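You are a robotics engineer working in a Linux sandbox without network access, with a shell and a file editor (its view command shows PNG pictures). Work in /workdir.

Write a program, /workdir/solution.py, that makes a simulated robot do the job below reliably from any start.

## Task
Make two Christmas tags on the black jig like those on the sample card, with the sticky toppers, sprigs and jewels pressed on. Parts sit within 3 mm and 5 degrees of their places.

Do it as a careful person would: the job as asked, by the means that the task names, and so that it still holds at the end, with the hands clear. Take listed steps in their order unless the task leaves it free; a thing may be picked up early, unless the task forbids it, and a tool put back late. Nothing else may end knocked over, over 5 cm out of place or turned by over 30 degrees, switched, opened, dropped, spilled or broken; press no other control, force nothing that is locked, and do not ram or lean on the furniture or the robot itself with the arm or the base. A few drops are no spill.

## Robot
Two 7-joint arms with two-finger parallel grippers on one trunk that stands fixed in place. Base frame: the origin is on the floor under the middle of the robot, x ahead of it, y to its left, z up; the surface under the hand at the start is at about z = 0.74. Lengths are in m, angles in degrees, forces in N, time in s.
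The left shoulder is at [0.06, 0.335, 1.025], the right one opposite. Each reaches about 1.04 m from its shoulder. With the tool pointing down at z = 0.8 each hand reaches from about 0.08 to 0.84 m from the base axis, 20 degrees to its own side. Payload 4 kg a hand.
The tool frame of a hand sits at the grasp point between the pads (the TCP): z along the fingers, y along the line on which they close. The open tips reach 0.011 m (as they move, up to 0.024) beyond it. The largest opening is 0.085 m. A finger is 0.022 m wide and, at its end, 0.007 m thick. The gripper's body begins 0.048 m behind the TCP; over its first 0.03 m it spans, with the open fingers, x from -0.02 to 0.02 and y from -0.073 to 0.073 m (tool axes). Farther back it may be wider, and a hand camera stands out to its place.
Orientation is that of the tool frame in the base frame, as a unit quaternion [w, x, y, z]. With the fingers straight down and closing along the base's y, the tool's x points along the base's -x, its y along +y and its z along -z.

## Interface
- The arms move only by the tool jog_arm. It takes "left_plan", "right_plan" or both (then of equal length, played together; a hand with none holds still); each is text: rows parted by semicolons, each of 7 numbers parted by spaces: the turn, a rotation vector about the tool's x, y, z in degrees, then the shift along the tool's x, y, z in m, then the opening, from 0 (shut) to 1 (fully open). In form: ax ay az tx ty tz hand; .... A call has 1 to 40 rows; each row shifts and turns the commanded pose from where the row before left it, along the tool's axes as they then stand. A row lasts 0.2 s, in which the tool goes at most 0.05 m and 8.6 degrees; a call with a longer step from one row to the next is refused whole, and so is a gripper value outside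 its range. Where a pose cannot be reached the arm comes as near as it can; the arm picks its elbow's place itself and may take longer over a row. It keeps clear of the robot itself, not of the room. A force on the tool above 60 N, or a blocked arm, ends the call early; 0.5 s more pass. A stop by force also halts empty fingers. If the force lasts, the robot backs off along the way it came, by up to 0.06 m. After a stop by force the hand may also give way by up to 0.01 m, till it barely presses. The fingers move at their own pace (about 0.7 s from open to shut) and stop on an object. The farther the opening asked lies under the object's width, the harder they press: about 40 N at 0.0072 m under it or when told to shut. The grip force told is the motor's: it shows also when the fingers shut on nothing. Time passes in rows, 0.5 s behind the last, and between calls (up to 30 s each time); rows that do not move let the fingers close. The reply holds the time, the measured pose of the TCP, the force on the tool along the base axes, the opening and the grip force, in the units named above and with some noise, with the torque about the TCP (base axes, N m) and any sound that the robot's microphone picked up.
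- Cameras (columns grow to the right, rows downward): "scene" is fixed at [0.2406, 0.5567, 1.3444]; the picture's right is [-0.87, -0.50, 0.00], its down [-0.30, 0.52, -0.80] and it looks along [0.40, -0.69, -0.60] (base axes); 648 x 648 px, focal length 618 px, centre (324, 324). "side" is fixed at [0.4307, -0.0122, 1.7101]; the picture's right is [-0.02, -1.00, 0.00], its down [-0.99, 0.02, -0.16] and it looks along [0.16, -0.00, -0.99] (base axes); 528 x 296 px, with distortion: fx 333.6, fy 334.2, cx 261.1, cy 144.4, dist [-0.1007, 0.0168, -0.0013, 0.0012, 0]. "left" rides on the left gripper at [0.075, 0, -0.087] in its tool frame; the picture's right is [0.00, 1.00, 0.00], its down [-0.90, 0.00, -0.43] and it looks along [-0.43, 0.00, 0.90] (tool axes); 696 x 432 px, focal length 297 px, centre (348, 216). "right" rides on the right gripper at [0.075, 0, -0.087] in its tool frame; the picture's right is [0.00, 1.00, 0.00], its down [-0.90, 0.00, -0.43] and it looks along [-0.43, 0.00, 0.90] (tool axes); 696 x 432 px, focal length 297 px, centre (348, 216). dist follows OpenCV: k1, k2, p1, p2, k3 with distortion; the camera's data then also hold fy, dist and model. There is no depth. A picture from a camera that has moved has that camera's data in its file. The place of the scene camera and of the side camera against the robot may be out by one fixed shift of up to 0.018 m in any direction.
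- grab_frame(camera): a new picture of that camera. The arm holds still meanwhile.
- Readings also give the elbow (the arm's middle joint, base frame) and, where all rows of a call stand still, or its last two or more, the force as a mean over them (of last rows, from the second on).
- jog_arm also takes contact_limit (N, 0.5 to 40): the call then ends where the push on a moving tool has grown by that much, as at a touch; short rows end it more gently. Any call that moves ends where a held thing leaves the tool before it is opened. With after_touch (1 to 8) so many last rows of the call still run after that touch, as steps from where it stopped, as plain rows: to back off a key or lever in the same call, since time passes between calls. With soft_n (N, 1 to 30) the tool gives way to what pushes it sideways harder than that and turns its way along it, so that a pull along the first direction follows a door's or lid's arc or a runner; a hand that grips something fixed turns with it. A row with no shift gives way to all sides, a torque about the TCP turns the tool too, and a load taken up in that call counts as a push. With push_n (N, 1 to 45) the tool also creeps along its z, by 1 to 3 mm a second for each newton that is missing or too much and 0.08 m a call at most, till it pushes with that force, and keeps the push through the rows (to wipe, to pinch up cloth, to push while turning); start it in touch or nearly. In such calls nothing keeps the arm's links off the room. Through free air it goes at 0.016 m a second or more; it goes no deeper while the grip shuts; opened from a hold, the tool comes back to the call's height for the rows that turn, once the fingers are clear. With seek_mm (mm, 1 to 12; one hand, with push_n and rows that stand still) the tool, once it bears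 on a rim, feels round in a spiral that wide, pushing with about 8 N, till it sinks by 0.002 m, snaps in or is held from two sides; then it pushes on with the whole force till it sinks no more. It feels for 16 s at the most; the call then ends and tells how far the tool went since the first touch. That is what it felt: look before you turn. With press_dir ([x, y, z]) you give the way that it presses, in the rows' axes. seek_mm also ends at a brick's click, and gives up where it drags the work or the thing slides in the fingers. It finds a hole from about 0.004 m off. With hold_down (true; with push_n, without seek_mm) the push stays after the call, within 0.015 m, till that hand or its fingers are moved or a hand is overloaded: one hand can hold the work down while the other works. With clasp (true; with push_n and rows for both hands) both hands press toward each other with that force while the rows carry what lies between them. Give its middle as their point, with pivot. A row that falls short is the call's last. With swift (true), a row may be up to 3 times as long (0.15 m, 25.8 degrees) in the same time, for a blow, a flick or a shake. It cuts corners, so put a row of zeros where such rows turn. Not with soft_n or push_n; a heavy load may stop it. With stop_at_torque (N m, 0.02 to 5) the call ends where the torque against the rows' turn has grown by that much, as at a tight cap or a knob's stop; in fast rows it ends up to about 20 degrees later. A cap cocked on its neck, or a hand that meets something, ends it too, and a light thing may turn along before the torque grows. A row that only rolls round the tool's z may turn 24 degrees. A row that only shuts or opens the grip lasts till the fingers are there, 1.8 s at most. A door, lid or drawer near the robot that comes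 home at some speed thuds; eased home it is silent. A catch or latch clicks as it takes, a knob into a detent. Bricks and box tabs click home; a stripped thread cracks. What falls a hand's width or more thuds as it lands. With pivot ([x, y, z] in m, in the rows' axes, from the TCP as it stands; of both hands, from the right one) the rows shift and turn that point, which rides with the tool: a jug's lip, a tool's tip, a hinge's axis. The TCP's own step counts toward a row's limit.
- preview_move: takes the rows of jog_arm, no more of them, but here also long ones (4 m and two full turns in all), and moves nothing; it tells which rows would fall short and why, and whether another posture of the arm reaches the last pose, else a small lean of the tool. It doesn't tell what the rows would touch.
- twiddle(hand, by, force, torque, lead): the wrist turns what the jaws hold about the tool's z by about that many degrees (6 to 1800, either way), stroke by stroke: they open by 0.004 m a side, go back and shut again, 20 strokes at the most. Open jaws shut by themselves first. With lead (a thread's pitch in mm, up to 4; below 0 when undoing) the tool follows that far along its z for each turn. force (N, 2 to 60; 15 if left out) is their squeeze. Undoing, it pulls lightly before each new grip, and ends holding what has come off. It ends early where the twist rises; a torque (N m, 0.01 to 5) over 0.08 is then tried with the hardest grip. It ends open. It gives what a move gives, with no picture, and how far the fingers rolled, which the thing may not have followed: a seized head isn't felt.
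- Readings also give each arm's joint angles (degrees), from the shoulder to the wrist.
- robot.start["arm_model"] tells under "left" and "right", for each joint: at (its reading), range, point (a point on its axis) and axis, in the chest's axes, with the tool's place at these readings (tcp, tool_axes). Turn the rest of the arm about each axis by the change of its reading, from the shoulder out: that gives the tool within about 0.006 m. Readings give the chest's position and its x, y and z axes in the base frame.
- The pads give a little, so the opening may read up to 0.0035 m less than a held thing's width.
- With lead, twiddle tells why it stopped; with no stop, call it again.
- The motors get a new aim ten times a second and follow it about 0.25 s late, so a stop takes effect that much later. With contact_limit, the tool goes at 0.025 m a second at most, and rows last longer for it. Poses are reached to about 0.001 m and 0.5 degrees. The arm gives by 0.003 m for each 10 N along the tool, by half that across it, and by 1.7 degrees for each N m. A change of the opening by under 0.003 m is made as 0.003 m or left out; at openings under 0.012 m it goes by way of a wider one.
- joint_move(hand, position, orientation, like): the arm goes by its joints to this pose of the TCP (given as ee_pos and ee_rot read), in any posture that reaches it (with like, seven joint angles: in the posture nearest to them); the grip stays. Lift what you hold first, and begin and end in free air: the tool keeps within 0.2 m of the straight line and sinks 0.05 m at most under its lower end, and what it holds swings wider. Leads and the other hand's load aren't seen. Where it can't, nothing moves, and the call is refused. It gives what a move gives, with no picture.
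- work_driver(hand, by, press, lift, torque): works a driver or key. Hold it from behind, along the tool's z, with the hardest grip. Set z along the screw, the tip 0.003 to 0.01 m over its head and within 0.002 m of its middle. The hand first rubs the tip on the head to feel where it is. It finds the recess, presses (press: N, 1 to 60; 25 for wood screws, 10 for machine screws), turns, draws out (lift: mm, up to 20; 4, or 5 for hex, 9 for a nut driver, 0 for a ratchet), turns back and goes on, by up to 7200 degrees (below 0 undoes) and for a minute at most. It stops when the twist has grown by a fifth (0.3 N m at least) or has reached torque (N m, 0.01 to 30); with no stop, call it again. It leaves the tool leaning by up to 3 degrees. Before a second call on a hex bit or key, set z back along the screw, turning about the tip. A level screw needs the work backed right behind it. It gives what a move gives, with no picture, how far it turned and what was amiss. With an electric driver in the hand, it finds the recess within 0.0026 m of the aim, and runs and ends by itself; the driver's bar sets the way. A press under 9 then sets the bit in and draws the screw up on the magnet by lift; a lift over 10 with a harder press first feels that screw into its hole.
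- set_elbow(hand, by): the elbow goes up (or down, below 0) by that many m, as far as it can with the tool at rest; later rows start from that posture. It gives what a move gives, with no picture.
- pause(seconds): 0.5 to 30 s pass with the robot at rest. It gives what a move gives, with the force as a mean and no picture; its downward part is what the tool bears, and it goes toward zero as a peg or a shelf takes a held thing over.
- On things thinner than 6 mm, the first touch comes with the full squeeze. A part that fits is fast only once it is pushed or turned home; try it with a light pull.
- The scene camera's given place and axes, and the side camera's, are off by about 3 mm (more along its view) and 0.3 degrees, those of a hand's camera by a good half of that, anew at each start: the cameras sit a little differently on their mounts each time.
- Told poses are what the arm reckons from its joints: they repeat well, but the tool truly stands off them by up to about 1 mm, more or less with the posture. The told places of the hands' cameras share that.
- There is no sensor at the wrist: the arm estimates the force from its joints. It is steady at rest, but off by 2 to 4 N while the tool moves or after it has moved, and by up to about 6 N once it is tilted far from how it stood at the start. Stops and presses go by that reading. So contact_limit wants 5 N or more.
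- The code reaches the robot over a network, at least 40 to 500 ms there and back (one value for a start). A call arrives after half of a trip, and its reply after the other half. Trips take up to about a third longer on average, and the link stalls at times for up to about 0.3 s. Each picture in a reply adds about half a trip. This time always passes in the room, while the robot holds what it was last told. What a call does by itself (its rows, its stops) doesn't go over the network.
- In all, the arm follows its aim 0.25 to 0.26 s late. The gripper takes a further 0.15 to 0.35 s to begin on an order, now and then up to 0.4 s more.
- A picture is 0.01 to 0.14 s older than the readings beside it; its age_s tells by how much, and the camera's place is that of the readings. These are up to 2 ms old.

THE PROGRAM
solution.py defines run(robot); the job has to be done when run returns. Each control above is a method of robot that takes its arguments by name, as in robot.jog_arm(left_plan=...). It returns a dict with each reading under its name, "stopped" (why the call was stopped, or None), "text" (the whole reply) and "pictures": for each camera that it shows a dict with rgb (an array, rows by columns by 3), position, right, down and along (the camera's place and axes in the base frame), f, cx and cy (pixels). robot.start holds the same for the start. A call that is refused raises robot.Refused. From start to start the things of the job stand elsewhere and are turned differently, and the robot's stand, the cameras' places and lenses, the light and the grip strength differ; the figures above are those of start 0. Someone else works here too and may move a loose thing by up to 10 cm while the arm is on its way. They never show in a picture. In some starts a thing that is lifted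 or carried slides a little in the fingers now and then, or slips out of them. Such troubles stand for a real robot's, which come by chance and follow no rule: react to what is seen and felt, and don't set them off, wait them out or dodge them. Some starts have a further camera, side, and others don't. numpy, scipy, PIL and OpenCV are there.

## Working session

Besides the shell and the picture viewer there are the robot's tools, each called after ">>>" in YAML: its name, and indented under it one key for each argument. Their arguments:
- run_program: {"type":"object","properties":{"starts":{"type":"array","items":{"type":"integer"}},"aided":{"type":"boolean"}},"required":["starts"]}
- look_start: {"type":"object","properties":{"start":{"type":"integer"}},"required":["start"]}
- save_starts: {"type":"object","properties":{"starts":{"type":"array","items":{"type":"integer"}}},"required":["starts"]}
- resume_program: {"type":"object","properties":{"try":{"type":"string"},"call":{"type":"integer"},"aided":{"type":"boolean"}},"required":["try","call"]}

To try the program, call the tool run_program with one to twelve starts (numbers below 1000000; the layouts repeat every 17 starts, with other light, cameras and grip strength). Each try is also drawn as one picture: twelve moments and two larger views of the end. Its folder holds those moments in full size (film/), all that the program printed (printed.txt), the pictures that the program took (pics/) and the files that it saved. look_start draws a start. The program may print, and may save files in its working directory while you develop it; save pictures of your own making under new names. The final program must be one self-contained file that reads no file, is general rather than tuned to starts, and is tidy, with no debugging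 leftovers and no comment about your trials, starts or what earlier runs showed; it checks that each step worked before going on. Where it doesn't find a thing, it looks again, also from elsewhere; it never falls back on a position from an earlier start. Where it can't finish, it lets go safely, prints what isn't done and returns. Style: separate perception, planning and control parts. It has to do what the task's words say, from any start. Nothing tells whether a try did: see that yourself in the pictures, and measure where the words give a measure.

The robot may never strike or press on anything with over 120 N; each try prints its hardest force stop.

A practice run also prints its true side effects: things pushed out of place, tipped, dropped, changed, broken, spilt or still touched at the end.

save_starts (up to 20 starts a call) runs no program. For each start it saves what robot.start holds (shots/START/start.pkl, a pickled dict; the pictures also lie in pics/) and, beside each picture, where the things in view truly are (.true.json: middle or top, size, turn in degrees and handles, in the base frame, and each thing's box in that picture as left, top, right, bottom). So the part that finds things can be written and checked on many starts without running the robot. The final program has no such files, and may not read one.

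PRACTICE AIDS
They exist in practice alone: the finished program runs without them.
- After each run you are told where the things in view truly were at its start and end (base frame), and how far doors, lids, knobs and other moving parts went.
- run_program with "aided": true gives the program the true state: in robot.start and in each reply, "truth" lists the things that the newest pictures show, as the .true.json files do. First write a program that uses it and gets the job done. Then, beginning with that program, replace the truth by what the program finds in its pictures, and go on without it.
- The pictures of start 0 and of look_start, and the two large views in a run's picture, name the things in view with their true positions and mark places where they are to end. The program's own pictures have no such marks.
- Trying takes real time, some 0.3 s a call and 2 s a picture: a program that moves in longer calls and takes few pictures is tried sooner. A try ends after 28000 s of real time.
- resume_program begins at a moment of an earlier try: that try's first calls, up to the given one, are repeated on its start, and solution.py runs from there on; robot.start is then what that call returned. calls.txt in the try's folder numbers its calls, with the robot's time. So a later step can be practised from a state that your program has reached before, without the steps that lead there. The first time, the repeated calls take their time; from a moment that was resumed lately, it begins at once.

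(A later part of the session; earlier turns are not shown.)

```bash
cd /workdir && wc -l src/*.py && cat src/a_head.py src/b_perception.py
```

```text
  111 src/a_head.py
  137 src/b_perception.py
  621 src/c_models.py
  312 src/d_planning.py
  297 src/e_control.py
  565 src/f_job.py
 2043 total
"""Make two Christmas tags on the jig, like those on the sample card.

The hand cameras find the jig, the sample and the loose parts by matching drawings of them.
The places of the trimmings are read off the sample. The tags go on the jig's pins, then the
sprigs, toppers and jewels are set on them and pressed down, as the leaflet shows.

A pose of a flat thing is [x, y, z of its underside, yaw in radians] in the base frame; that of
a fallen one goes on with its tilts about y and x.
A thing's own x runs toward the tag's hole. Drawings are in mm, all else is in m.
"""
import itertools
from contextlib import suppress
from dataclasses import dataclass, replace

import cv2
import numpy as np
from scipy import ndimage
from scipy.interpolate import CubicSpline
from scipy.spatial import cKDTree
from scipy.spatial.transform import Rotation

MM = 0.001
UP = np.array([0.0, 0.0, 1.0])

# The arms and grippers.
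SHOULDER = np.array([0.06, 0.335, 1.025])
WRIST_TO_TCP = 0.3095
WRIST_REACH = 0.721
ELBOW_OUT = [-45, 28, -62, 98, 25, 75, 125]
SQUEEZE = 4.5 * MM
MAX_OPENING = 85 * MM
FINGER_HALF_WIDTH = 11 * MM
FINGER_THICKNESS = 7.5 * MM
FINGER_TAPER = 0.4  # by how much a finger thickens on its way up from the tip

# Each hand's heights are shifted so that the table lies at TABLE. The others count from there.
TABLE = 0.74
CARD_TOP = 2 * MM
PLATE_TOP = 8.2 * MM
BOARD_TOP = 14 * MM
PAD_TOP = 16 * MM
PEDESTAL_TOP = 22 * MM

# The jig: two pads, each with a pin for the tag's hole and two guide pins (x, y, radius).
PAD_OFFSET = 43 * MM
PIN_TOP = 22 * MM
PAD_PINS = MM * np.array([(45, 0, 2.3), (-47, 32.2, 2.5), (-47, -32.2, 2.5)])

PLACE_TOLERANCE = 3 * MM
TURN_TOLERANCE = np.radians(5)


class Trouble(Exception):
    """A step did not work."""


# --------------------------------------------------------------------------------------
# Geometry
# --------------------------------------------------------------------------------------

def wrap(angle):
    return (angle + np.pi) % (2 * np.pi) - np.pi


def turn(yaw):
    cos, sin = np.cos(yaw), np.sin(yaw)
    return np.array([[cos, -sin, 0], [sin, cos, 0], [0, 0, 1]])


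def compose(frame, local):
    """The pose that lies at local within frame."""
    return np.r_[frame[:3] + turn(frame[3]) @ np.asarray(local[:3], float), wrap(frame[3] + local[3])]


def relative(frame, pose):
    """Where pose lies within frame."""
    return np.r_[turn(-frame[3]) @ (pose[:3] - frame[:3]), wrap(pose[3] - frame[3])]


def inverse(pose):
    return relative(pose, np.zeros(4))


def spread(poses, points):
    """Points (n, 3) of a thing, for each of k poses of it, in the base frame: (k, n, 3)."""
    poses = np.atleast_2d(poses)
    angles = np.pad(poses[:, 3:], ((0, 0), (0, 6 - poses.shape[1])))
    return poses[:, None, :3] + points @ Rotation.from_euler("zyx", angles).inv().as_matrix()


def apart(first, second):
    """Horizontal distance between two poses or points."""
    return float(np.hypot(first[0] - second[0], first[1] - second[1]))


def misfit(error):
    """The size of a pose error as a share of what the task allows."""
    return max(np.hypot(error[0], error[1]) / PLACE_TOLERANCE, abs(error[3]) / TURN_TOLERANCE)


def tip_reach(opening):
    """How far the fingertips stand out beyond the TCP."""
    return MM * np.interp(opening / MM, [0, 12, 22, 35, 50, 58, 70, 85],
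                          [24.0, 24.2, 23.9, 23.2, 21.0, 19.4, 16.3, 10.7])


def tip_drop(opening, pitch):
    """How far the fingertips' lowest corner lies under the TCP."""
    return tip_reach(opening) * np.cos(pitch) + FINGER_HALF_WIDTH * abs(np.sin(pitch))


# --------------------------------------------------------------------------------------
# Perception: pictures
# --------------------------------------------------------------------------------------

class View:
    """A picture from a hand camera that can be read at points in space."""

    def __init__(self, picture, tool, opening, mount_error, gains):
        """tool is the TCP's place and axes, mount_error the camera's offset from its told place
        in tool axes, and gains undo its colour cast."""
        self.tool = tool
        self.axes = np.array([picture["right"], picture["down"], picture["along"]], float)
        self.told_origin = np.array(picture["position"], float)
        self.mount_error = mount_error
        self.focal = picture["f"]
        self.centre = np.array([picture["cx"], picture["cy"]]) - 0.5
        rgb = cv2.GaussianBlur((picture["rgb"] * gains).astype(np.float32), (0, 0), 0.6)
        self.image = np.dstack([rgb, self._past_the_gripper(rgb.shape[:2], opening)])

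    @property
    def origin(self):
        return self.told_origin + self.tool[1] @ self.mount_error

    def _pixels(self, points):
        local = (points - self.origin) @ self.axes.T
        return local[..., :2] / np.maximum(local[..., 2:], 1e-3) * self.focal + self.centre

    def _past_the_gripper(self, shape, opening):
        """1 where the picture shows the room, 0 where it shows the gripper."""
        gap, tip = opening / 2 - 0.5 * MM, tip_reach(opening)
        blocks = [((-0.02, 0.02), (-0.04, 0.04), (-0.07, -0.055))]
        for side in (-1, 1):
            blocks += [((-0.0115, 0.0115), (side * gap, side * (gap + 0.009)), (tip - 0.04, tip)),
                       ((-0.009, 0.009), (side * gap, side * (gap + 0.015)), (tip - 0.04, tip - 0.006)),
                       ((-0.015, 0.016), (side * (gap + 0.001), side * (gap + 0.018)), (-0.06, tip - 0.036)),
                       ((-0.02, 0.021), (side * (gap + 0.002), side * (gap + 0.036)), (-0.06, tip - 0.049))]
        mask = np.ones(shape, np.float32)
        for block in blocks:
            corners = np.array(list(itertools.product(*block))) @ self.tool[1].T + self.tool[0]
            cv2.fillConvexPoly(mask, cv2.convexHull(self._pixels(corners).round().astype(np.int32)), 0)
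        return mask

    def read(self, points):
        """Colours at an array of points (rows, columns, 3), and which of them are in sight."""
        pixels = self._pixels(points).astype(np.float32)
        values = cv2.remap(self.image, pixels[..., 0], pixels[..., 1], cv2.INTER_LINEAR)
        return values[..., :3], values[..., 3] > 0.99

    def from_above(self, middle, radius, z, step):
        """The level z round middle as a map: its points, colours and which are in sight."""
        ticks = np.arange(-radius, radius, step)
        x, y = np.meshgrid(middle[0] + ticks, middle[1] + ticks, indexing="ij")
        points = np.dstack([x, y, np.full_like(x, z)])
        return (points, *self.read(points))


def chroma(rgb):
    """Colour without brightness."""
    return (rgb + 4) / (rgb + 4).sum(axis=-1, keepdims=True)


def contrast(first, second):
    """How much two colours differ: 0 for not at all, toward 1 for a strong edge."""
    step = np.linalg.norm(first - second, axis=-1) / ((first + second).mean(axis=-1) / 2 + 40)
    return step / (step + 0.25)


def colour_contrast(first, second):
    """Like contrast, but a change of hue counts for much more than one of brightness."""
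    hue = np.linalg.norm(chroma(first) - chroma(second), axis=-1) / 0.04
    brightness = np.log((first.sum(axis=-1) + 30) / (second.sum(axis=-1) + 30)) / 0.35
    step = np.hypot(hue, brightness)
    return step / (step + 1.5)


def weighted_mean(values, weights):
    return (values * weights).sum(axis=1) / np.maximum(weights.sum(axis=1), 1e-6)


class Drawing:
    """A small top view of a thing, in mm about its middle."""
    STEP = 0.125

    def __init__(self, half_size):
        self.half = int(half_size / self.STEP)
        self.rgb = np.zeros((2 * self.half + 1, 2 * self.half + 1, 3), np.uint8)

    @property
    def mask(self):
        return self.rgb.any(axis=2)

    def colours(self, points):
        columns, rows = self._cells(points).T
        return self.rgb[rows, columns].astype(float)

    def _cells(self, points):
        return (np.array(points, float)[:, ::-1] / self.STEP + self.half).round().astype(np.int32)

    def polygon(self, colour, corners):
        cv2.fillPoly(self.rgb, [self._cells(corners)], colour)

    def box(self, colour, x, y, half_x, half_y):
        self.polygon(colour, [(x + a * half_x, y + b * half_y) for a, b in ((1, 1), (1, -1), (-1, -1), (-1, 1))])

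    def stroke(self, colour, width, points):
        """A smooth line through points; a single point gives a dot."""
        points = np.array(points, float)
        if len(points) > 2:
            along = np.r_[0, np.cumsum(np.linalg.norm(np.diff(points, axis=0), axis=1) ** 0.5)]
            points = CubicSpline(along, points, bc_type="natural")(np.linspace(0, along[-1], 200))
        cells = self._cells(np.vstack([points, points[-1:]]))
        cv2.polylines(self.rgb, [cells], False, colour, int(width / self.STEP))

    def backing(self, colour, border, rounding=2.0):
        """Lay a sheet under what is drawn, cut out with this border."""
        grown = ndimage.distance_transform_edt(~self.mask) * self.STEP < border + rounding
        sheet = ndimage.distance_transform_edt(ndimage.binary_fill_holes(grown)) * self.STEP > rounding
        self.rgb[sheet & ~self.mask] = colour

    def outline(self):
        """Points along the outer edge, in m."""
        contours, _ = cv2.findContours(self.mask.astype(np.uint8), cv2.RETR_EXTERNAL, cv2.CHAIN_APPROX_NONE)
        return (max(contours, key=len)[::4, 0, ::-1] - self.half) * self.STEP * MM

    def render(self, step, yaw=0.0):
        """Colours and mask on a grid of this step (m), for the thing turned by yaw."""
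        shrink = self.STEP * MM / step
        size = 2 * int(self.half * shrink / 2) * 2 + 1
        layers = np.dstack([self.rgb, self.mask]).astype(np.float32)
        layers = cv2.resize(layers, (2 * size, 2 * size), interpolation=cv2.INTER_AREA)
        scale = shrink * len(self.rgb) / (2 * size)
        matrix = cv2.getRotationMatrix2D((size - 0.5, size - 0.5), np.degrees(yaw), scale)
        matrix[:, 2] += (size - 1) / 2 - (size - 0.5)
        layers = cv2.warpAffine(layers, matrix, (size, size))
        return layers[..., :3] / np.maximum(layers[..., 3:], 1e-3), layers[..., 3] > 0.8
```

```bash
cd /workdir && cat src/c_models.py
```

```text
# --------------------------------------------------------------------------------------
# Perception: how things look, and where they lie
# --------------------------------------------------------------------------------------

# Qualities of a match from which on it is trusted, or worth a closer look.
SURE, LIKELY = 0.55, 0.38
TILTS = np.radians([(0, 0), (0, 18), (0, -18), (18, 0), (-18, 0)])  # from which a fallen thing is fitted
PAPER_WHITE = (200, 198, 188)


class Shape:
    """A flat thing. Subclasses say how well poses of it fit a picture."""
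    symmetry = 1
    map_step = 0.7 * MM

    def __init__(self, name, drawing, height):
        self.name, self.drawing, self.height = name, drawing, height
        self.in_hand = self  # how it looks between the fingers
        self.back = None     # how it looks face down, turned over about its y
        self.outline = drawing.outline()
        self.radius = np.linalg.norm(self.outline, axis=1).max()
        self.is_large = self.radius > 40 * MM  # enough for its size in a picture to tell its height
        inside = (np.argwhere(drawing.mask[::16, ::16]) * 16 - drawing.half) * drawing.STEP * MM
        self.relief = np.pad(np.vstack([self.outline, inside]), ((0, 0), (0, 1)), constant_values=height)

    def spans(self, pose, point):
        """Whether point lies over the rectangle round the thing at pose."""
        return np.all(np.abs((point[:3] - pose[:3]) @ turn(pose[3]))[:2] < self.outline.max(axis=0))

    def score(self, view, poses, blur):
        """For each pose a measure to maximise; blur (m) widens its peak."""
        raise NotImplementedError

    def quality(self, view, pose):
        """From 0 to 1: how surely the thing is seen at this pose."""
        raise NotImplementedError

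    def shows_this_side(self, views, pose):
        """Whether close views bear out this side of a thing whose two sides are alike from afar."""
        return True

    def features(self, rgb):
        return rgb

    def template(self, yaw):
        return self.drawing.render(self.map_step, yaw)

    def likeness(self, rgb, seen, yaws):
        """For each cell of a map, how like the thing it looks, and at which yaw."""
        image = self.features(rgb).astype(np.float32)
        image[~seen] = image[seen].mean(axis=0)
        maps = []
        for yaw in yaws:
            colours, mask = self.template(yaw)
            padded = cv2.copyMakeBorder(image, *[len(mask) // 2] * 4, cv2.BORDER_REPLICATE)
            match = cv2.matchTemplate(padded, self.features(colours).astype(np.float32),
                                      cv2.TM_CCOEFF_NORMED, mask=mask.astype(np.uint8))
            maps.append(np.where(np.abs(match) <= 1, match, 0))
        return np.max(maps, axis=0), np.asarray(yaws)[np.argmax(maps, axis=0)]


class Printed(Shape):
    """A thing known by the picture on its face."""

    def __init__(self, name, drawing, height, face):
        super().__init__(name, drawing, height)
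        step = np.sqrt(drawing.mask.sum() / 1400) * drawing.STEP * MM
        colours, mask = drawing.render(step)
        cells = np.argwhere(mask) - len(mask) // 2
        self.points = np.c_[cells * step, np.full(len(cells), face)]
        self.colours = colours[mask]
        self.back = Blank(name, drawing.mask[::-1], height)

    def score(self, view, poses, blur=0):
        rgb, seen = view.read(spread(poses, self.points))
        weights = seen[..., None].astype(np.float32)
        found, wanted = ((c - weighted_mean(c, weights)[:, None]) * weights for c in (rgb, self.colours[None]))
        norm = np.sqrt((found ** 2).sum(axis=(1, 2)) * (wanted ** 2).sum(axis=(1, 2)))
        return (found * wanted).sum(axis=(1, 2)) / (norm + 1) * np.minimum(seen.mean(axis=1) / 0.45, 1)

    def quality(self, view, pose):
        rgb, seen = view.read(spread(pose, self.points))
        if not seen.any():
            return 0.0
        off_colour = np.linalg.norm(chroma(rgb[seen].mean(axis=0)) - chroma(self.colours[seen[0]].mean(axis=0)))
        return float(self.score(view, pose)[0] - 6 * max(off_colour - 0.08, 0))


class Edged(Shape):
    """A thing known by its edges: rows of x, y, z, the outward normal's x and y, and the
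    depth of a wall under the edge that looks like the top."""
    least_seen = 0.3

    def __init__(self, name, drawing, height, edges):
        super().__init__(name, drawing, height)
        self.edges = edges
        self.normals = np.pad(edges[:, 3:5], ((0, 0), (0, 1)))

    def edge(self, inner, outer):
        return contrast(inner, outer)

    def _strength(self, view, poses, width, shift=0.0):
        """Contrast across each edge, moved outward by shift, and whether it is in sight."""
        points = spread(poses, self.edges[:, :3])
        normals = spread(poses, self.edges[:, :3] + self.normals) - points
        faces_camera = ((view.origin - points) * normals).sum(axis=-1) > 0
        points[..., 2] -= faces_camera * self.edges[:, 5]
        return self._across(view, points + shift * normals, width * normals)

    def _across(self, view, points, steps):
        inner, inner_seen = view.read(points - steps)
        outer, outer_seen = view.read(points + steps)
        return self.edge(inner, outer), inner_seen & outer_seen

    def score(self, view, poses, blur):
        width = max(blur, np.linalg.norm(view.origin - np.atleast_2d(poses)[0, :3]) / view.focal)
        strength, seen = self._strength(view, poses, width)
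        return weighted_mean(strength, seen) * np.minimum(seen.mean(axis=1) / self.least_seen, 1)

    def quality(self, view, pose):
        """The share of the edges that are stronger than what lies just beside them."""
        width = 1.2 * np.linalg.norm(view.origin - pose[:3]) / view.focal
        strength, seen = self._strength(view, pose, width)
        beside = np.maximum(*(self._strength(view, pose, width, side * 3 * width)[0] for side in (-1, 1)))
        sharp = (strength > beside) & (strength > 0.2)
        return float(weighted_mean(sharp, seen)[0] * min(seen.mean() / self.least_seen, 1))


class Cutout(Edged):
    """A thing known by how its outline stands out from the ground."""

    def template(self, yaw):
        """The thing within a neutral border."""
        colours, mask = super().template(yaw)
        colours[~mask] = 100
        return colours, ndimage.binary_dilation(mask, iterations=4)


class Tinted(Cutout):
    """A thing known by its outline and by the hues just inside that."""
    map_step = 1.5 * MM

    def features(self, rgb):
        return chroma(rgb)

    def edge(self, inner, outer):
        return colour_contrast(inner, outer)

    def quality(self, view, pose):
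        border = self.edges[:, :3] - 3.5 * MM * self.normals
        rgb, seen = view.read(spread(pose, border))
        alike = np.linalg.norm(chroma(rgb) - chroma(self.drawing.colours(border[:, :2] / MM)), axis=-1) < 0.17
        return super().quality(view, pose) * np.interp(weighted_mean(alike, seen)[0], [0.6, 0.85], [0, 1])


class Blank(Cutout):
    """The plain white back of a topper or sprig."""
    map_step = 1 * MM

    def __init__(self, name, mask, height):
        drawing = Drawing(len(mask) // 2 * Drawing.STEP)
        drawing.rgb[mask] = PAPER_WHITE
        super().__init__(name, drawing, height, outline_edges(drawing.outline()[::3], height))
        cells = np.argwhere(ndimage.binary_erosion(mask, iterations=12)[::12, ::12]) * 12 - drawing.half
        self.face = np.c_[cells * drawing.STEP * MM, np.full(len(cells), height)]

    def features(self, rgb):
        return rgb.min(axis=-1, keepdims=True)

    def edge(self, inner, outer):
        return contrast(inner, outer) * (inner.min(axis=-1) > outer.min(axis=-1))

    def quality(self, view, pose):
        rgb, seen = view.read(spread(pose, self.face))
        white = np.median(rgb.mean(axis=-1)) * chroma(np.array(PAPER_WHITE, float)) * 3
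        return (super().quality(view, pose) * weighted_mean(colour_contrast(rgb, white) < 0.35, seen)[0]) ** 3


class Jewel(Edged):
    """A round faceted stone, known by its colour and by the rim of its crown."""
    symmetry = 10
    least_seen = 0.45
    map_step = 0.6 * MM
    RADIUS, WALL, HEIGHT = 6.0 * MM, 3.3 * MM, 6.5 * MM
    profile = np.array([(RADIUS, 0), (RADIUS, WALL), (4.6 * MM, 5.3 * MM), (2.85 * MM, HEIGHT)])
    facet_damping = 0.5

    def __init__(self, name, colour, colour_range):
        drawing = Drawing(8)
        drawing.stroke(colour, 2 * self.RADIUS / MM, [(0, 0)])
        super().__init__(name, drawing, self.HEIGHT, circle_edges((0, 0), self.RADIUS, self.WALL, 64))
        self.tint, self.colour_range = chroma(np.array(colour, float)), colour_range
        self.crown = np.vstack([circle_edges((0, 0), r * MM, 5 * MM, 8 * r)[:, :3] for r in (1, 2, 3, 4)])

    def _has_colour(self, rgb):
        """From 0 to 1."""
        return 1 / (1 + (np.linalg.norm(chroma(rgb) - self.tint, axis=-1) / self.colour_range) ** 4)

    def _colour_share(self, view, pose):
        rgb, seen = view.read(spread(pose, self.crown))
        return weighted_mean(self._has_colour(rgb), seen)[0]

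    def _rim(self, view, poses):
        """Points along the outline that the stone has from this camera."""
        places = np.atleast_2d(poses)[:, None, :3]
        ray = places[0, 0] - view.origin
        spans = self.profile[:, 0] - np.outer(self.normals @ ray / ray[2], self.profile[:, 1])
        radius, z = self.profile[np.argmax(spans, axis=1)].T
        return places + radius[:, None] * self.normals + z[:, None] * UP

    def edge(self, inner, outer):
        """Facets differ in brightness alone, so edges within the stone's colour count for little."""
        within = self.facet_damping * self._has_colour(outer)
        return colour_contrast(inner, outer) * self._has_colour(inner) * (1 - within)

    def _strength(self, view, poses, width, shift=0.0):
        return self._across(view, self._rim(view, poses) + shift * self.normals, width * self.normals)

    def likeness(self, rgb, seen, yaws):
        """How well the stone's colour fills a disc, and how it stands out on its weaker sides."""
        def shifted(offset):
            return cv2.warpAffine(rgb, np.c_[np.eye(2), -offset[::-1] / self.map_step], seen.shape[::-1])

        ring = np.sort([self.edge(shifted(normal * (self.RADIUS - 2.4 * MM)), shifted(normal * (self.RADIUS + 2.4 * MM)))
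                        for normal in self.edges[::4, 3:5]], axis=0)
        disc = self.drawing.render(self.map_step)[1].astype(np.float32)
        coloured = cv2.filter2D(self._has_colour(rgb) * seen, -1, disc / disc.sum())
        return 4 * ring[:10].mean(axis=0) * np.minimum(coloured / 0.6, 1), np.full(seen.shape, yaws[len(yaws) // 2])

    def quality(self, view, pose):
        return super().quality(view, pose) * min(self._colour_share(view, pose) / 0.5, 1)

    def facets(self, view, pose):
        """From 0 to 1: whether the brightness varies every way. On a flat mirror it does so across one edge at most."""
        points, rgb, _ = view.from_above(pose, self.RADIUS, pose[2] + 6 * MM, 0.5 * MM)
        slopes = np.dstack(np.gradient(ndimage.gaussian_filter(np.log(rgb.sum(axis=-1) + 30), 0.7)))
        slopes = slopes[np.linalg.norm(points[..., :2] - pose[:2], axis=-1) < 4 * MM]
        variation = np.linalg.eigvalsh(slopes.T @ slopes / len(slopes))[0]
        return variation / (variation + 0.018 ** 2)

    def shows_this_side(self, views, pose):
        return min(self.facets(view, pose) for view in views) > 0.5


class JewelBack(Jewel):
    """The flat, shiny back of a stone."""
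    profile = np.array([(Jewel.RADIUS, Jewel.HEIGHT)])
    facet_damping = 0.0

    def quality(self, view, pose):
        return super().quality(view, pose) * min(2 - 2 * self.facets(view, pose), 1)

    def shows_this_side(self, views, pose):
        return not super().shows_this_side(views, pose)


class Mirror(Jewel):
    """A colourless stone. Its wall looks like the ground, and glare on its top can outshine its rim."""
    profile = Jewel.profile[1:]
    facet_damping = 0.7

    def quality(self, view, pose):
        """High where it stands out all round by more than the ground varies, and is no darker."""
        (inner, inner_seen), (outer, outer_seen), (beyond, _) = (
            view.read(self._rim(view, pose) + shift * MM * self.normals) for shift in (-2.5, 1, 3))
        step = colour_contrast(inner, outer) * self._has_colour(inner)
        stands_out = (step > np.maximum(colour_contrast(outer, beyond), 0.3)) & inner_seen & outer_seen
        brightness = min(inner.mean() / (0.9 * outer.mean() + 1), 1)
        return float((stands_out.mean() * brightness * min(self._colour_share(view, pose) / 0.85, 1)) ** 2)


class MirrorBack(JewelBack, Mirror):
    """The back of a colourless stone."""


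class HeldMirror(Mirror):
    """A colourless stone between the black fingers: it is dark but for its flat top."""
    least_seen = 0.8

    def edge(self, inner, outer):
        return contrast(inner, outer) * (outer.sum(axis=-1) > inner.sum(axis=-1))

    def _strength(self, view, poses, width, shift=0.0):
        """Contrast across the far side of its outline and the near side of its top."""
        places, normals = np.atleast_2d(poses)[:, None, :3], self.normals
        ray = places[0, 0] - view.origin
        far = normals @ ray / np.hypot(ray[0], ray[1]) > 0.6
        rim, rim_seen = super()._strength(view, poses, width, shift)
        top_edge = places + (self.profile[-1, 0] + shift) * normals + self.HEIGHT * UP
        top, top_seen = self._across(view, top_edge, -width * normals)
        return np.where(far, rim, top), np.where(far, rim_seen, top_seen)

    def quality(self, view, pose):
        return Edged.quality(self, view, pose)


def circle_edges(middle, radius, z, count):
    angles = np.arange(count) * 2 * np.pi / count
    normals = np.c_[np.cos(angles), np.sin(angles)]
    return np.c_[middle + radius * normals, np.full(count, z), normals, np.zeros(count)]


def polygon_edges(corners, z, wall):
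    """Edge samples along a polygon (mm, anticlockwise), leaving out its rounded corners."""
    corners, rows = np.array(corners, float) * MM, []
    for start, end in zip(corners, np.roll(corners, -1, axis=0)):
        length = np.linalg.norm(end - start)
        along = (end - start) / length
        rows += [[*(start + s * along), z, along[1], -along[0], wall]
                 for s in np.linspace(2.5 * MM, length - 2.5 * MM, int(length / MM))]
    return np.array(rows)


def outline_edges(outline, z):
    """Edge samples at the points of an outline."""
    along = np.roll(outline, -1, axis=0) - np.roll(outline, 1, axis=0)
    normals = along[:, ::-1] * [1, -1] / np.linalg.norm(along, axis=1, keepdims=True)
    normals *= np.sign((normals * outline).sum())
    return np.c_[outline, np.full(len(outline), z), normals, np.zeros(len(outline))]


def rectangle(y, half_x, half_y):
    return [(half_x, y - half_y), (half_x, y + half_y), (-half_x, y + half_y), (-half_x, y - half_y)]


def block(x, y, half_x, half_y, top):
    """Points that cover the top (m) of a block whose place and size are in mm."""
    ticks = [MM * np.linspace(middle - half, middle + half, half + 1) for middle, half in ((x, half_x), (y, half_y))]
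    return np.array(list(itertools.product(*ticks, [top])))


TAG_CORNERS = [(53, -14), (53, 14), (37.5, 29), (-53, 29), (-53, -29), (37.5, -29)]
PAD_COLOUR = (122, 126, 128)
BURGUNDY = [(110, 28, 42)]
RAINBOW = [(175, 115, 162), (152, 110, 147), (122, 102, 127), (104, 117, 126), (105, 139, 129), (122, 153, 109),
           (163, 163, 95), (179, 146, 92), (182, 133, 107), (180, 117, 119), (195, 125, 134)]
JOY_SCRIPT = [
    [(13.9, 12.6), (4.1, 12.1), (-10.0, 11.1), (-19.8, 13.6), (-23.0, 18.6), (-19.5, 21.6), (-13.6, 18.4),
     (-8.9, 12.6), (-1.6, 4.4)],
    [(-2.1, 3.7), (-1.4, 5.0), (13.5, 6.0), (14.8, 2.1), (6.7, 0.0), (-0.1, 0.5), (-2.3, 2.5)],
    [(1.6, -1.3), (4.9, -4.8)],
    [(19.6, -3.8), (16.2, -4.5), (7.7, -4.4), (4.4, -8.0), (7.8, -11.3)],
    [(23.2, -9.8), (17.2, -9.9), (3.4, -11.7), (-9.5, -9.7), (-12.8, -4.6), (-8.5, -1.9), (-1.4, -7.4),
     (1.3, -10.9), (13.2, -20.8), (20.4, -20.3), (22.2, -17.7)]]


def draw_tag(drawing, bands, x=0, y=0):
    """A tag whose colour runs through the bands from its foot to its hole."""
    blank = Drawing(drawing.half * drawing.STEP)
    blank.polygon((1, 1, 1), np.add(TAG_CORNERS, (x, y)))
    rows, columns = np.nonzero(blank.mask)
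    along = (rows - drawing.half) * drawing.STEP - x
    for channel, values in enumerate(np.transpose(bands)):
        drawing.rgb[rows, columns, channel] = np.interp(along, np.linspace(-50, 50, len(bands)), values)


def make_tag(name, bands):
    drawing = Drawing(70)
    draw_tag(drawing, bands)
    hole = circle_edges((PAD_PINS[0, 0], 0), 2.85 * MM, 2 * MM, 16)
    return Tinted(name, drawing, 2 * MM, np.vstack([polygon_edges(TAG_CORNERS, 2 * MM, 2 * MM), hole]))


def make_topper(name, script, sheet, scale):
    drawing = Drawing(36)
    drawing.stroke(script, 3.4 * scale, [(17.7 * scale, 12.8 * scale)])
    for line in JOY_SCRIPT:
        drawing.stroke(script, 2.3 * scale, np.multiply(line, scale))
    drawing.backing(sheet, 1.6)
    return Printed(name, drawing, 5.4 * MM, 5.4 * MM)


def make_berry_sprig():
    drawing, green, red = Drawing(22), (40, 100, 60), (170, 25, 32)
    drawing.stroke(green, 1.2, [(0, 15.6), (0, -11.5)])
    for side in (-1, 1):
        drawing.stroke(green, 4.0, [(1.4 * side, 8.7), (4.2 * side, 4.6)])
        drawing.stroke(green, 3.9, [(1.3 * side, 1.6), (3.9 * side, -2.7)])
        drawing.stroke(red, 4.9, [(3.2 * side, -8.9)])
    drawing.stroke(red, 4.9, [(0, -13.9)])
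    drawing.backing(PAPER_WHITE, 1.5)
    return Printed("berry sprig", drawing, 5.0 * MM, 4.6 * MM)


def make_fir_sprig():
    drawing = Drawing(22)
    drawing.stroke(PAPER_WHITE, 1.25, [(0, 14.8), (0, -14.2)])
    for k, side in itertools.product(range(8), (-1, 1)):
        drawing.stroke(PAPER_WHITE, 1.25, [(0, 11.5 - 3.49 * k), ((6.2 - 0.6 * k) * side, 6.9 - 3.1 * k)])
    drawing.backing((25, 68, 40), 1.1)
    return Printed("fir sprig", drawing, 5.0 * MM, 5.0 * MM)


def make_jig():
    drawing, plate, pads = Drawing(125), rectangle(0, 66, 89), [rectangle(y, 50, 25) for y in (-43, 43)]
    drawing.polygon((110, 120, 122), rectangle(0, 74, 97))
    drawing.polygon((48, 50, 54), plate)
    for pad in pads:
        drawing.polygon(PAD_COLOUR, pad)
    edges = [polygon_edges(plate, PLATE_TOP, PLATE_TOP)[::2]] + [polygon_edges(pad, PAD_TOP, 0) for pad in pads]
    jig = Edged("jig", drawing, PAD_TOP, np.vstack(edges))
    jig.map_step = 2 * MM
    pins = [circle_edges((x, y + side * PAD_OFFSET), radius, PIN_TOP, 12)[:, :3]
            for x, y, radius in PAD_PINS for side in (-1, 1)]
    jig.relief = np.vstack([block(0, 0, 66, 89, PLATE_TOP), *(block(0, y, 50, 25, PAD_TOP) for y in (-43, 43)), *pins])
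    return jig


def make_sample_card():
    drawing, card = Drawing(115), rectangle(0, 62, 80)
    drawing.polygon((110, 120, 122), rectangle(0, 70, 88))
    drawing.polygon((200, 198, 186), card)
    draw_tag(drawing, RAINBOW, 6, 43)
    draw_tag(drawing, BURGUNDY, 6, -43)
    shape = Edged("sample card", drawing, CARD_TOP, polygon_edges(card, CARD_TOP, 0))
    shape.map_step = 2 * MM
    shape.relief = block(0, 0, 62, 80, CARD_TOP)
    return shape


def make_board(pedestals):
    """A wooden board with pedestals, each as its middle and half sizes."""
    drawing, corners = Drawing(155), rectangle(0, 130, 65)
    drawing.polygon((170, 135, 90), corners)
    board = Tinted("board", drawing, BOARD_TOP, polygon_edges(corners, BOARD_TOP, BOARD_TOP)[::2])
    board.map_step = 3 * MM
    board.relief = np.vstack([block(0, 0, 130, 65, BOARD_TOP), *(block(*row, PEDESTAL_TOP) for row in pedestals)])
    return board


JIG = make_jig()
SAMPLE_CARD = make_sample_card()
TAG_BLOCKS = {1: (65, 33), -1: (65, -33)}
BOARDS = {1: make_board([(*TAG_BLOCKS[1], 40, 16), (-85, 0, 12, 12), (-10, -40, 4, 4), (45, -40, 4, 11), (100, -40, 4, 11)]),
          -1: make_board([(*TAG_BLOCKS[-1], 40, 16), (-85, 0, 12, 12), (-10, 40, 4, 4), (45, 40, 4, 4), (100, 40, 4, 4)])}
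RAINBOW_TAG = make_tag("rainbow tag", RAINBOW)
BURGUNDY_TAG = make_tag("burgundy tag", BURGUNDY)
WHITE_TOPPER = make_topper("white topper", (220, 216, 205), (148, 142, 154), 1.0)
GOLD_TOPPER = make_topper("gold topper", (185, 155, 90), (110, 62, 72), 0.985)
BERRY_SPRIG = make_berry_sprig()
FIR_SPRIG = make_fir_sprig()
SILVER_JEWEL = Mirror("silver jewel", (150, 150, 150), 0.04)
SILVER_JEWEL.in_hand = HeldMirror("silver jewel", (150, 150, 150), 0.04)
SILVER_JEWEL.back = MirrorBack("silver jewel", (150, 150, 150), 0.04)
GOLD_JEWEL = Jewel("gold jewel", (180, 130, 24), 0.11)
GOLD_JEWEL.back = JewelBack("gold jewel", (190, 147, 42), 0.1)


def refine(shape, views, pose, start=0.8 * MM, free_height=False):
    """Climb from pose to the best fit of the shape in all the views."""
    ray = pose[:3] - np.mean([view.origin for view in views], axis=0)
    axes = np.eye(len(pose))
    moves = [axes[0], axes[1]]
    if shape.symmetry == 1:
        moves += [axes[3] / shape.radius, *(2 * axes[4:] / shape.radius)]
    if free_height:
        moves.append(2 * ray / ray[2] @ axes[:3])
    mixes = [mix for mix in itertools.product((0, -1, 1), repeat=len(moves)) if np.count_nonzero(mix) <= 3]
    moves = np.array(mixes) @ np.array(moves)
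    step = start
    while step > 0.04 * MM:
        for _ in range(8):
            poses = pose + step * moves
            best = np.argmax(sum(shape.score(view, poses, step) for view in views))
            pose = poses[best]
            if best == 0:
                break
        step /= 2
    return pose


def scores(shape, view, poses, blur):
    return np.concatenate([shape.score(view, poses[i:i + 200], blur) for i in range(0, len(poses), 200)])


def turns(shape, swing, step):
    """Yaws within swing either way that move the shape's edge by about step."""
    count = int(swing * shape.radius / step) if shape.symmetry == 1 else 0
    return swing * np.arange(-count, count + 1) / max(count, 1)


def track(shape, view, guess, reach=6 * MM, swing=np.radians(12)):
    """The best pose of the shape near a guess, and its quality."""
    step = 1.5 * MM if shape.is_large else 1 * MM
    shifts = step * np.arange(-int(reach / step), int(reach / step) + 1)
    poses = guess + np.array(list(itertools.product(shifts, shifts, [0], turns(shape, swing, 1.5 * step))))
    pose = refine(shape, [view], poses[np.argmax(scores(shape, view, poses, step))], step / 2)
    return pose, shape.quality(view, pose)


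def track_held(shape, view, gripped, hand_yaw, floor):
    """The pose of a held shape that was gripped at a pose, and its quality. It lies midway
    between the pads, but may have turned or slid along them, or down as far as floor."""
    drops = [0, 2, 4, 6] if shape.is_large else [0]
    slides = np.array(list(itertools.product(range(-6, 7), (-0.8, 0, 0.8), drops, turns(shape, np.radians(12), 1.5 * MM))))
    poses = gripped + np.c_[slides[:, :3] * [MM, MM, -MM] @ turn(hand_yaw).T, slides[:, 3]]
    best = np.argmax(scores(shape, view, poses, 1 * MM) * (1 - 0.025 * np.abs(slides[:, 0])))
    pose = refine(shape, [view], poses[best], 0.5 * MM, free_height=shape.is_large)
    quality, drop = shape.quality(view, pose), gripped[2] - pose[2]
    if not shape.is_large:
        across = turn(hand_yaw)[:, 1]
        off_middle = (pose - gripped)[:3] @ across
        pose[:3] -= across * (off_middle - np.clip(off_middle, -0.5 * MM, 0.5 * MM))
        # A small thing that slid down looks as if it had come toward the camera.
        drift = (along_sight(view, shape, pose, pose[2] - 1 * MM) - pose)[:2]
        drop = (gripped - pose)[:2] @ drift / (drift @ drift) * MM
    z = gripped[2] if abs(drop) < 1.5 * MM or (drop < 0 and not shape.is_large) else max(gripped[2] - drop, floor)
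    return along_sight(view, shape, pose, z), quality


def search(shape, view, middle, radius, yaw_range=np.radians(24), count=3):
    """Poses of the shape at the height of middle and within radius of it, with their
    qualities, best first."""
    points, rgb, seen = view.from_above(middle, radius + shape.radius, middle[2] + 0.7 * shape.height, shape.map_step)
    if seen.mean() < 0.01:
        return []
    steps = int(np.ceil(yaw_range / np.radians(8)))
    likeness, yaws = shape.likeness(rgb, seen, middle[3] + yaw_range * np.arange(-steps, steps + 1) / max(steps, 1))
    likeness[~seen | (np.linalg.norm(points[..., :2] - middle[:2], axis=-1) > radius)] = 0
    peaks = np.argwhere((likeness == ndimage.maximum_filter(likeness, int(1.5 * shape.radius / shape.map_step)))
                        & (likeness > 0.25))
    found = []
    for cell in sorted(map(tuple, peaks), key=lambda cell: -likeness[cell])[:count]:
        pose = refine(shape, [view], np.r_[points[cell][:2], middle[2], yaws[cell]], 2 * shape.map_step)
        found.append((pose, shape.quality(view, pose)))
    return sorted(found, key=lambda item: -item[1])


def along_sight(view, shape, pose, z):
    """The pose at height z in which the shape would be seen where it is seen at pose."""
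    ray = pose[:3] + 0.7 * shape.height * UP - view.origin
    return pose + np.r_[ray * (z - pose[2]) / ray[2], 0]


def triangulate(shape, sightings):
    """The pose, height included, of a shape seen as (view, pose) from two or more places."""
    lift = 0.7 * shape.height * UP
    rays = [pose[:3] + lift - view.origin for view, pose in sightings]
    flatten = [np.eye(3) - np.outer(ray, ray) / (ray @ ray) for ray in rays]
    meeting = np.linalg.solve(sum(flatten), sum(m @ view.origin for m, (view, _) in zip(flatten, sightings)))
    start = np.r_[meeting - lift, sightings[-1][1][3]]
    return refine(shape, [view for view, _ in sightings], start, 0.4 * MM, free_height=True)


def locate(shape, views, middle, allowed):
    """The allowed pose near middle, at any height and tilt, that the views bear out best; or None."""
    def fit(poses):
        return sum(scores(shape, view, np.array(poses), 1 * MM) for view in views)

    starts = [along_sight(view, shape, pose, z) for view in views
              for pose, _ in search(shape, view, middle, 0.025, np.pi) if allowed(pose)
              for z in TABLE + MM * np.arange(0, 30, 2)]
    found = []
    for tilt in TILTS[:len(TILTS) if shape.symmetry == 1 else 1] if starts else []:
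        poses = [np.r_[pose, tilt] for pose in starts]
        found.append(refine(shape, views, poses[np.argmax(fit(poses))], 0.03 * shape.radius + 0.8 * MM, free_height=True))
    found = [pose for pose in found if allowed(pose)]
    return found[np.argmax(fit(found))] if found else None


def agreed_poses(shape, views, middle, radius, count, allowed=lambda pose: True):
    """The count allowed poses near middle that the views bear out best, or none."""
    poses = []
    for view in views:
        for pose, _ in search(shape, view, middle, radius, count=count + shape.symmetry):
            if allowed(pose) and all(apart(pose, other) > shape.radius / 2 for other in poses):
                poses.append(refine(shape, views, pose))
    ratings = [sorted(shape.quality(view, pose) for view in views)[-2] for pose in poses]
    best = [poses[k] for k in np.argsort(ratings)[::-1][:count] if ratings[k] > LIKELY]
    return best if len(best) == count else []


def share_followed(shape, pose, before, after):
    """How much of the hand's shift between two views a thing at pose has gone along with: 0 to 1."""
    step, shares = 0.5 * MM, np.linspace(-0.25, 1.25, 13)
    mask = ndimage.binary_dilation(np.pad(shape.drawing.render(step)[1], 4), iterations=4)
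    cells = np.argwhere(mask) - len(mask) // 2
    points = spread(pose, np.c_[cells * step, np.full(len(cells), 0.7 * shape.height)])
    old, old_seen = before.read(points)
    new, new_seen = after.read(points + shares[:, None, None] * (after.origin - before.origin))
    seen = old_seen & new_seen.all(axis=0)
    return shares[np.argmin(weighted_mean(colour_contrast(old, new), seen))]


def terrain(things):
    """Points (n, 3) that cover the tops of things given as (shape, pose)."""
    return np.vstack([np.empty((0, 3))] + [spread(pose, shape.relief)[0] for shape, pose in things])


def footprints(things, over=TABLE):
    """Points (n, 2) that cover what of things stands higher than over."""
    points = terrain(things)
    return points[points[:, 2] > over, :2]


def read_trimmings(tag, shapes, views, guess):
    """The pose of a finished tag and the poses of its trimmings, in the order of shapes; or None."""
    poses = agreed_poses(tag, views, guess, 0.02, 1)
    if not poses:
        return None
    base, found = poses[0], []

    def is_bare(pose):
        return (np.all(np.abs(relative(base, pose)[:2]) < tag.outline.max(axis=0) - 4 * MM)
                and np.all(np.linalg.norm(footprints(found) - pose[:2], axis=1) > 4 * MM))

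    for shape in dict.fromkeys(shapes):
        poses = agreed_poses(shape, views, base + [0, 0, tag.height, 0], 0.05, shapes.count(shape), is_bare)
        if not poses:
            return None
        found += [(shape, pose) for pose in poses]
    return base, [pose for _, pose in found]


def colour_gains(view, jig):
    """Gains that give the jig's pads their own colour in this camera."""
    spots = MM * np.array(list(itertools.product(range(-35, 36, 5), (-55, -43, -31, 31, 43, 55), [PAD_TOP / MM])))
    rgb, seen = view.read(spread(jig, spots))
    return chroma(np.array(PAD_COLOUR, float)) / chroma(np.median(rgb[seen], axis=0))
```

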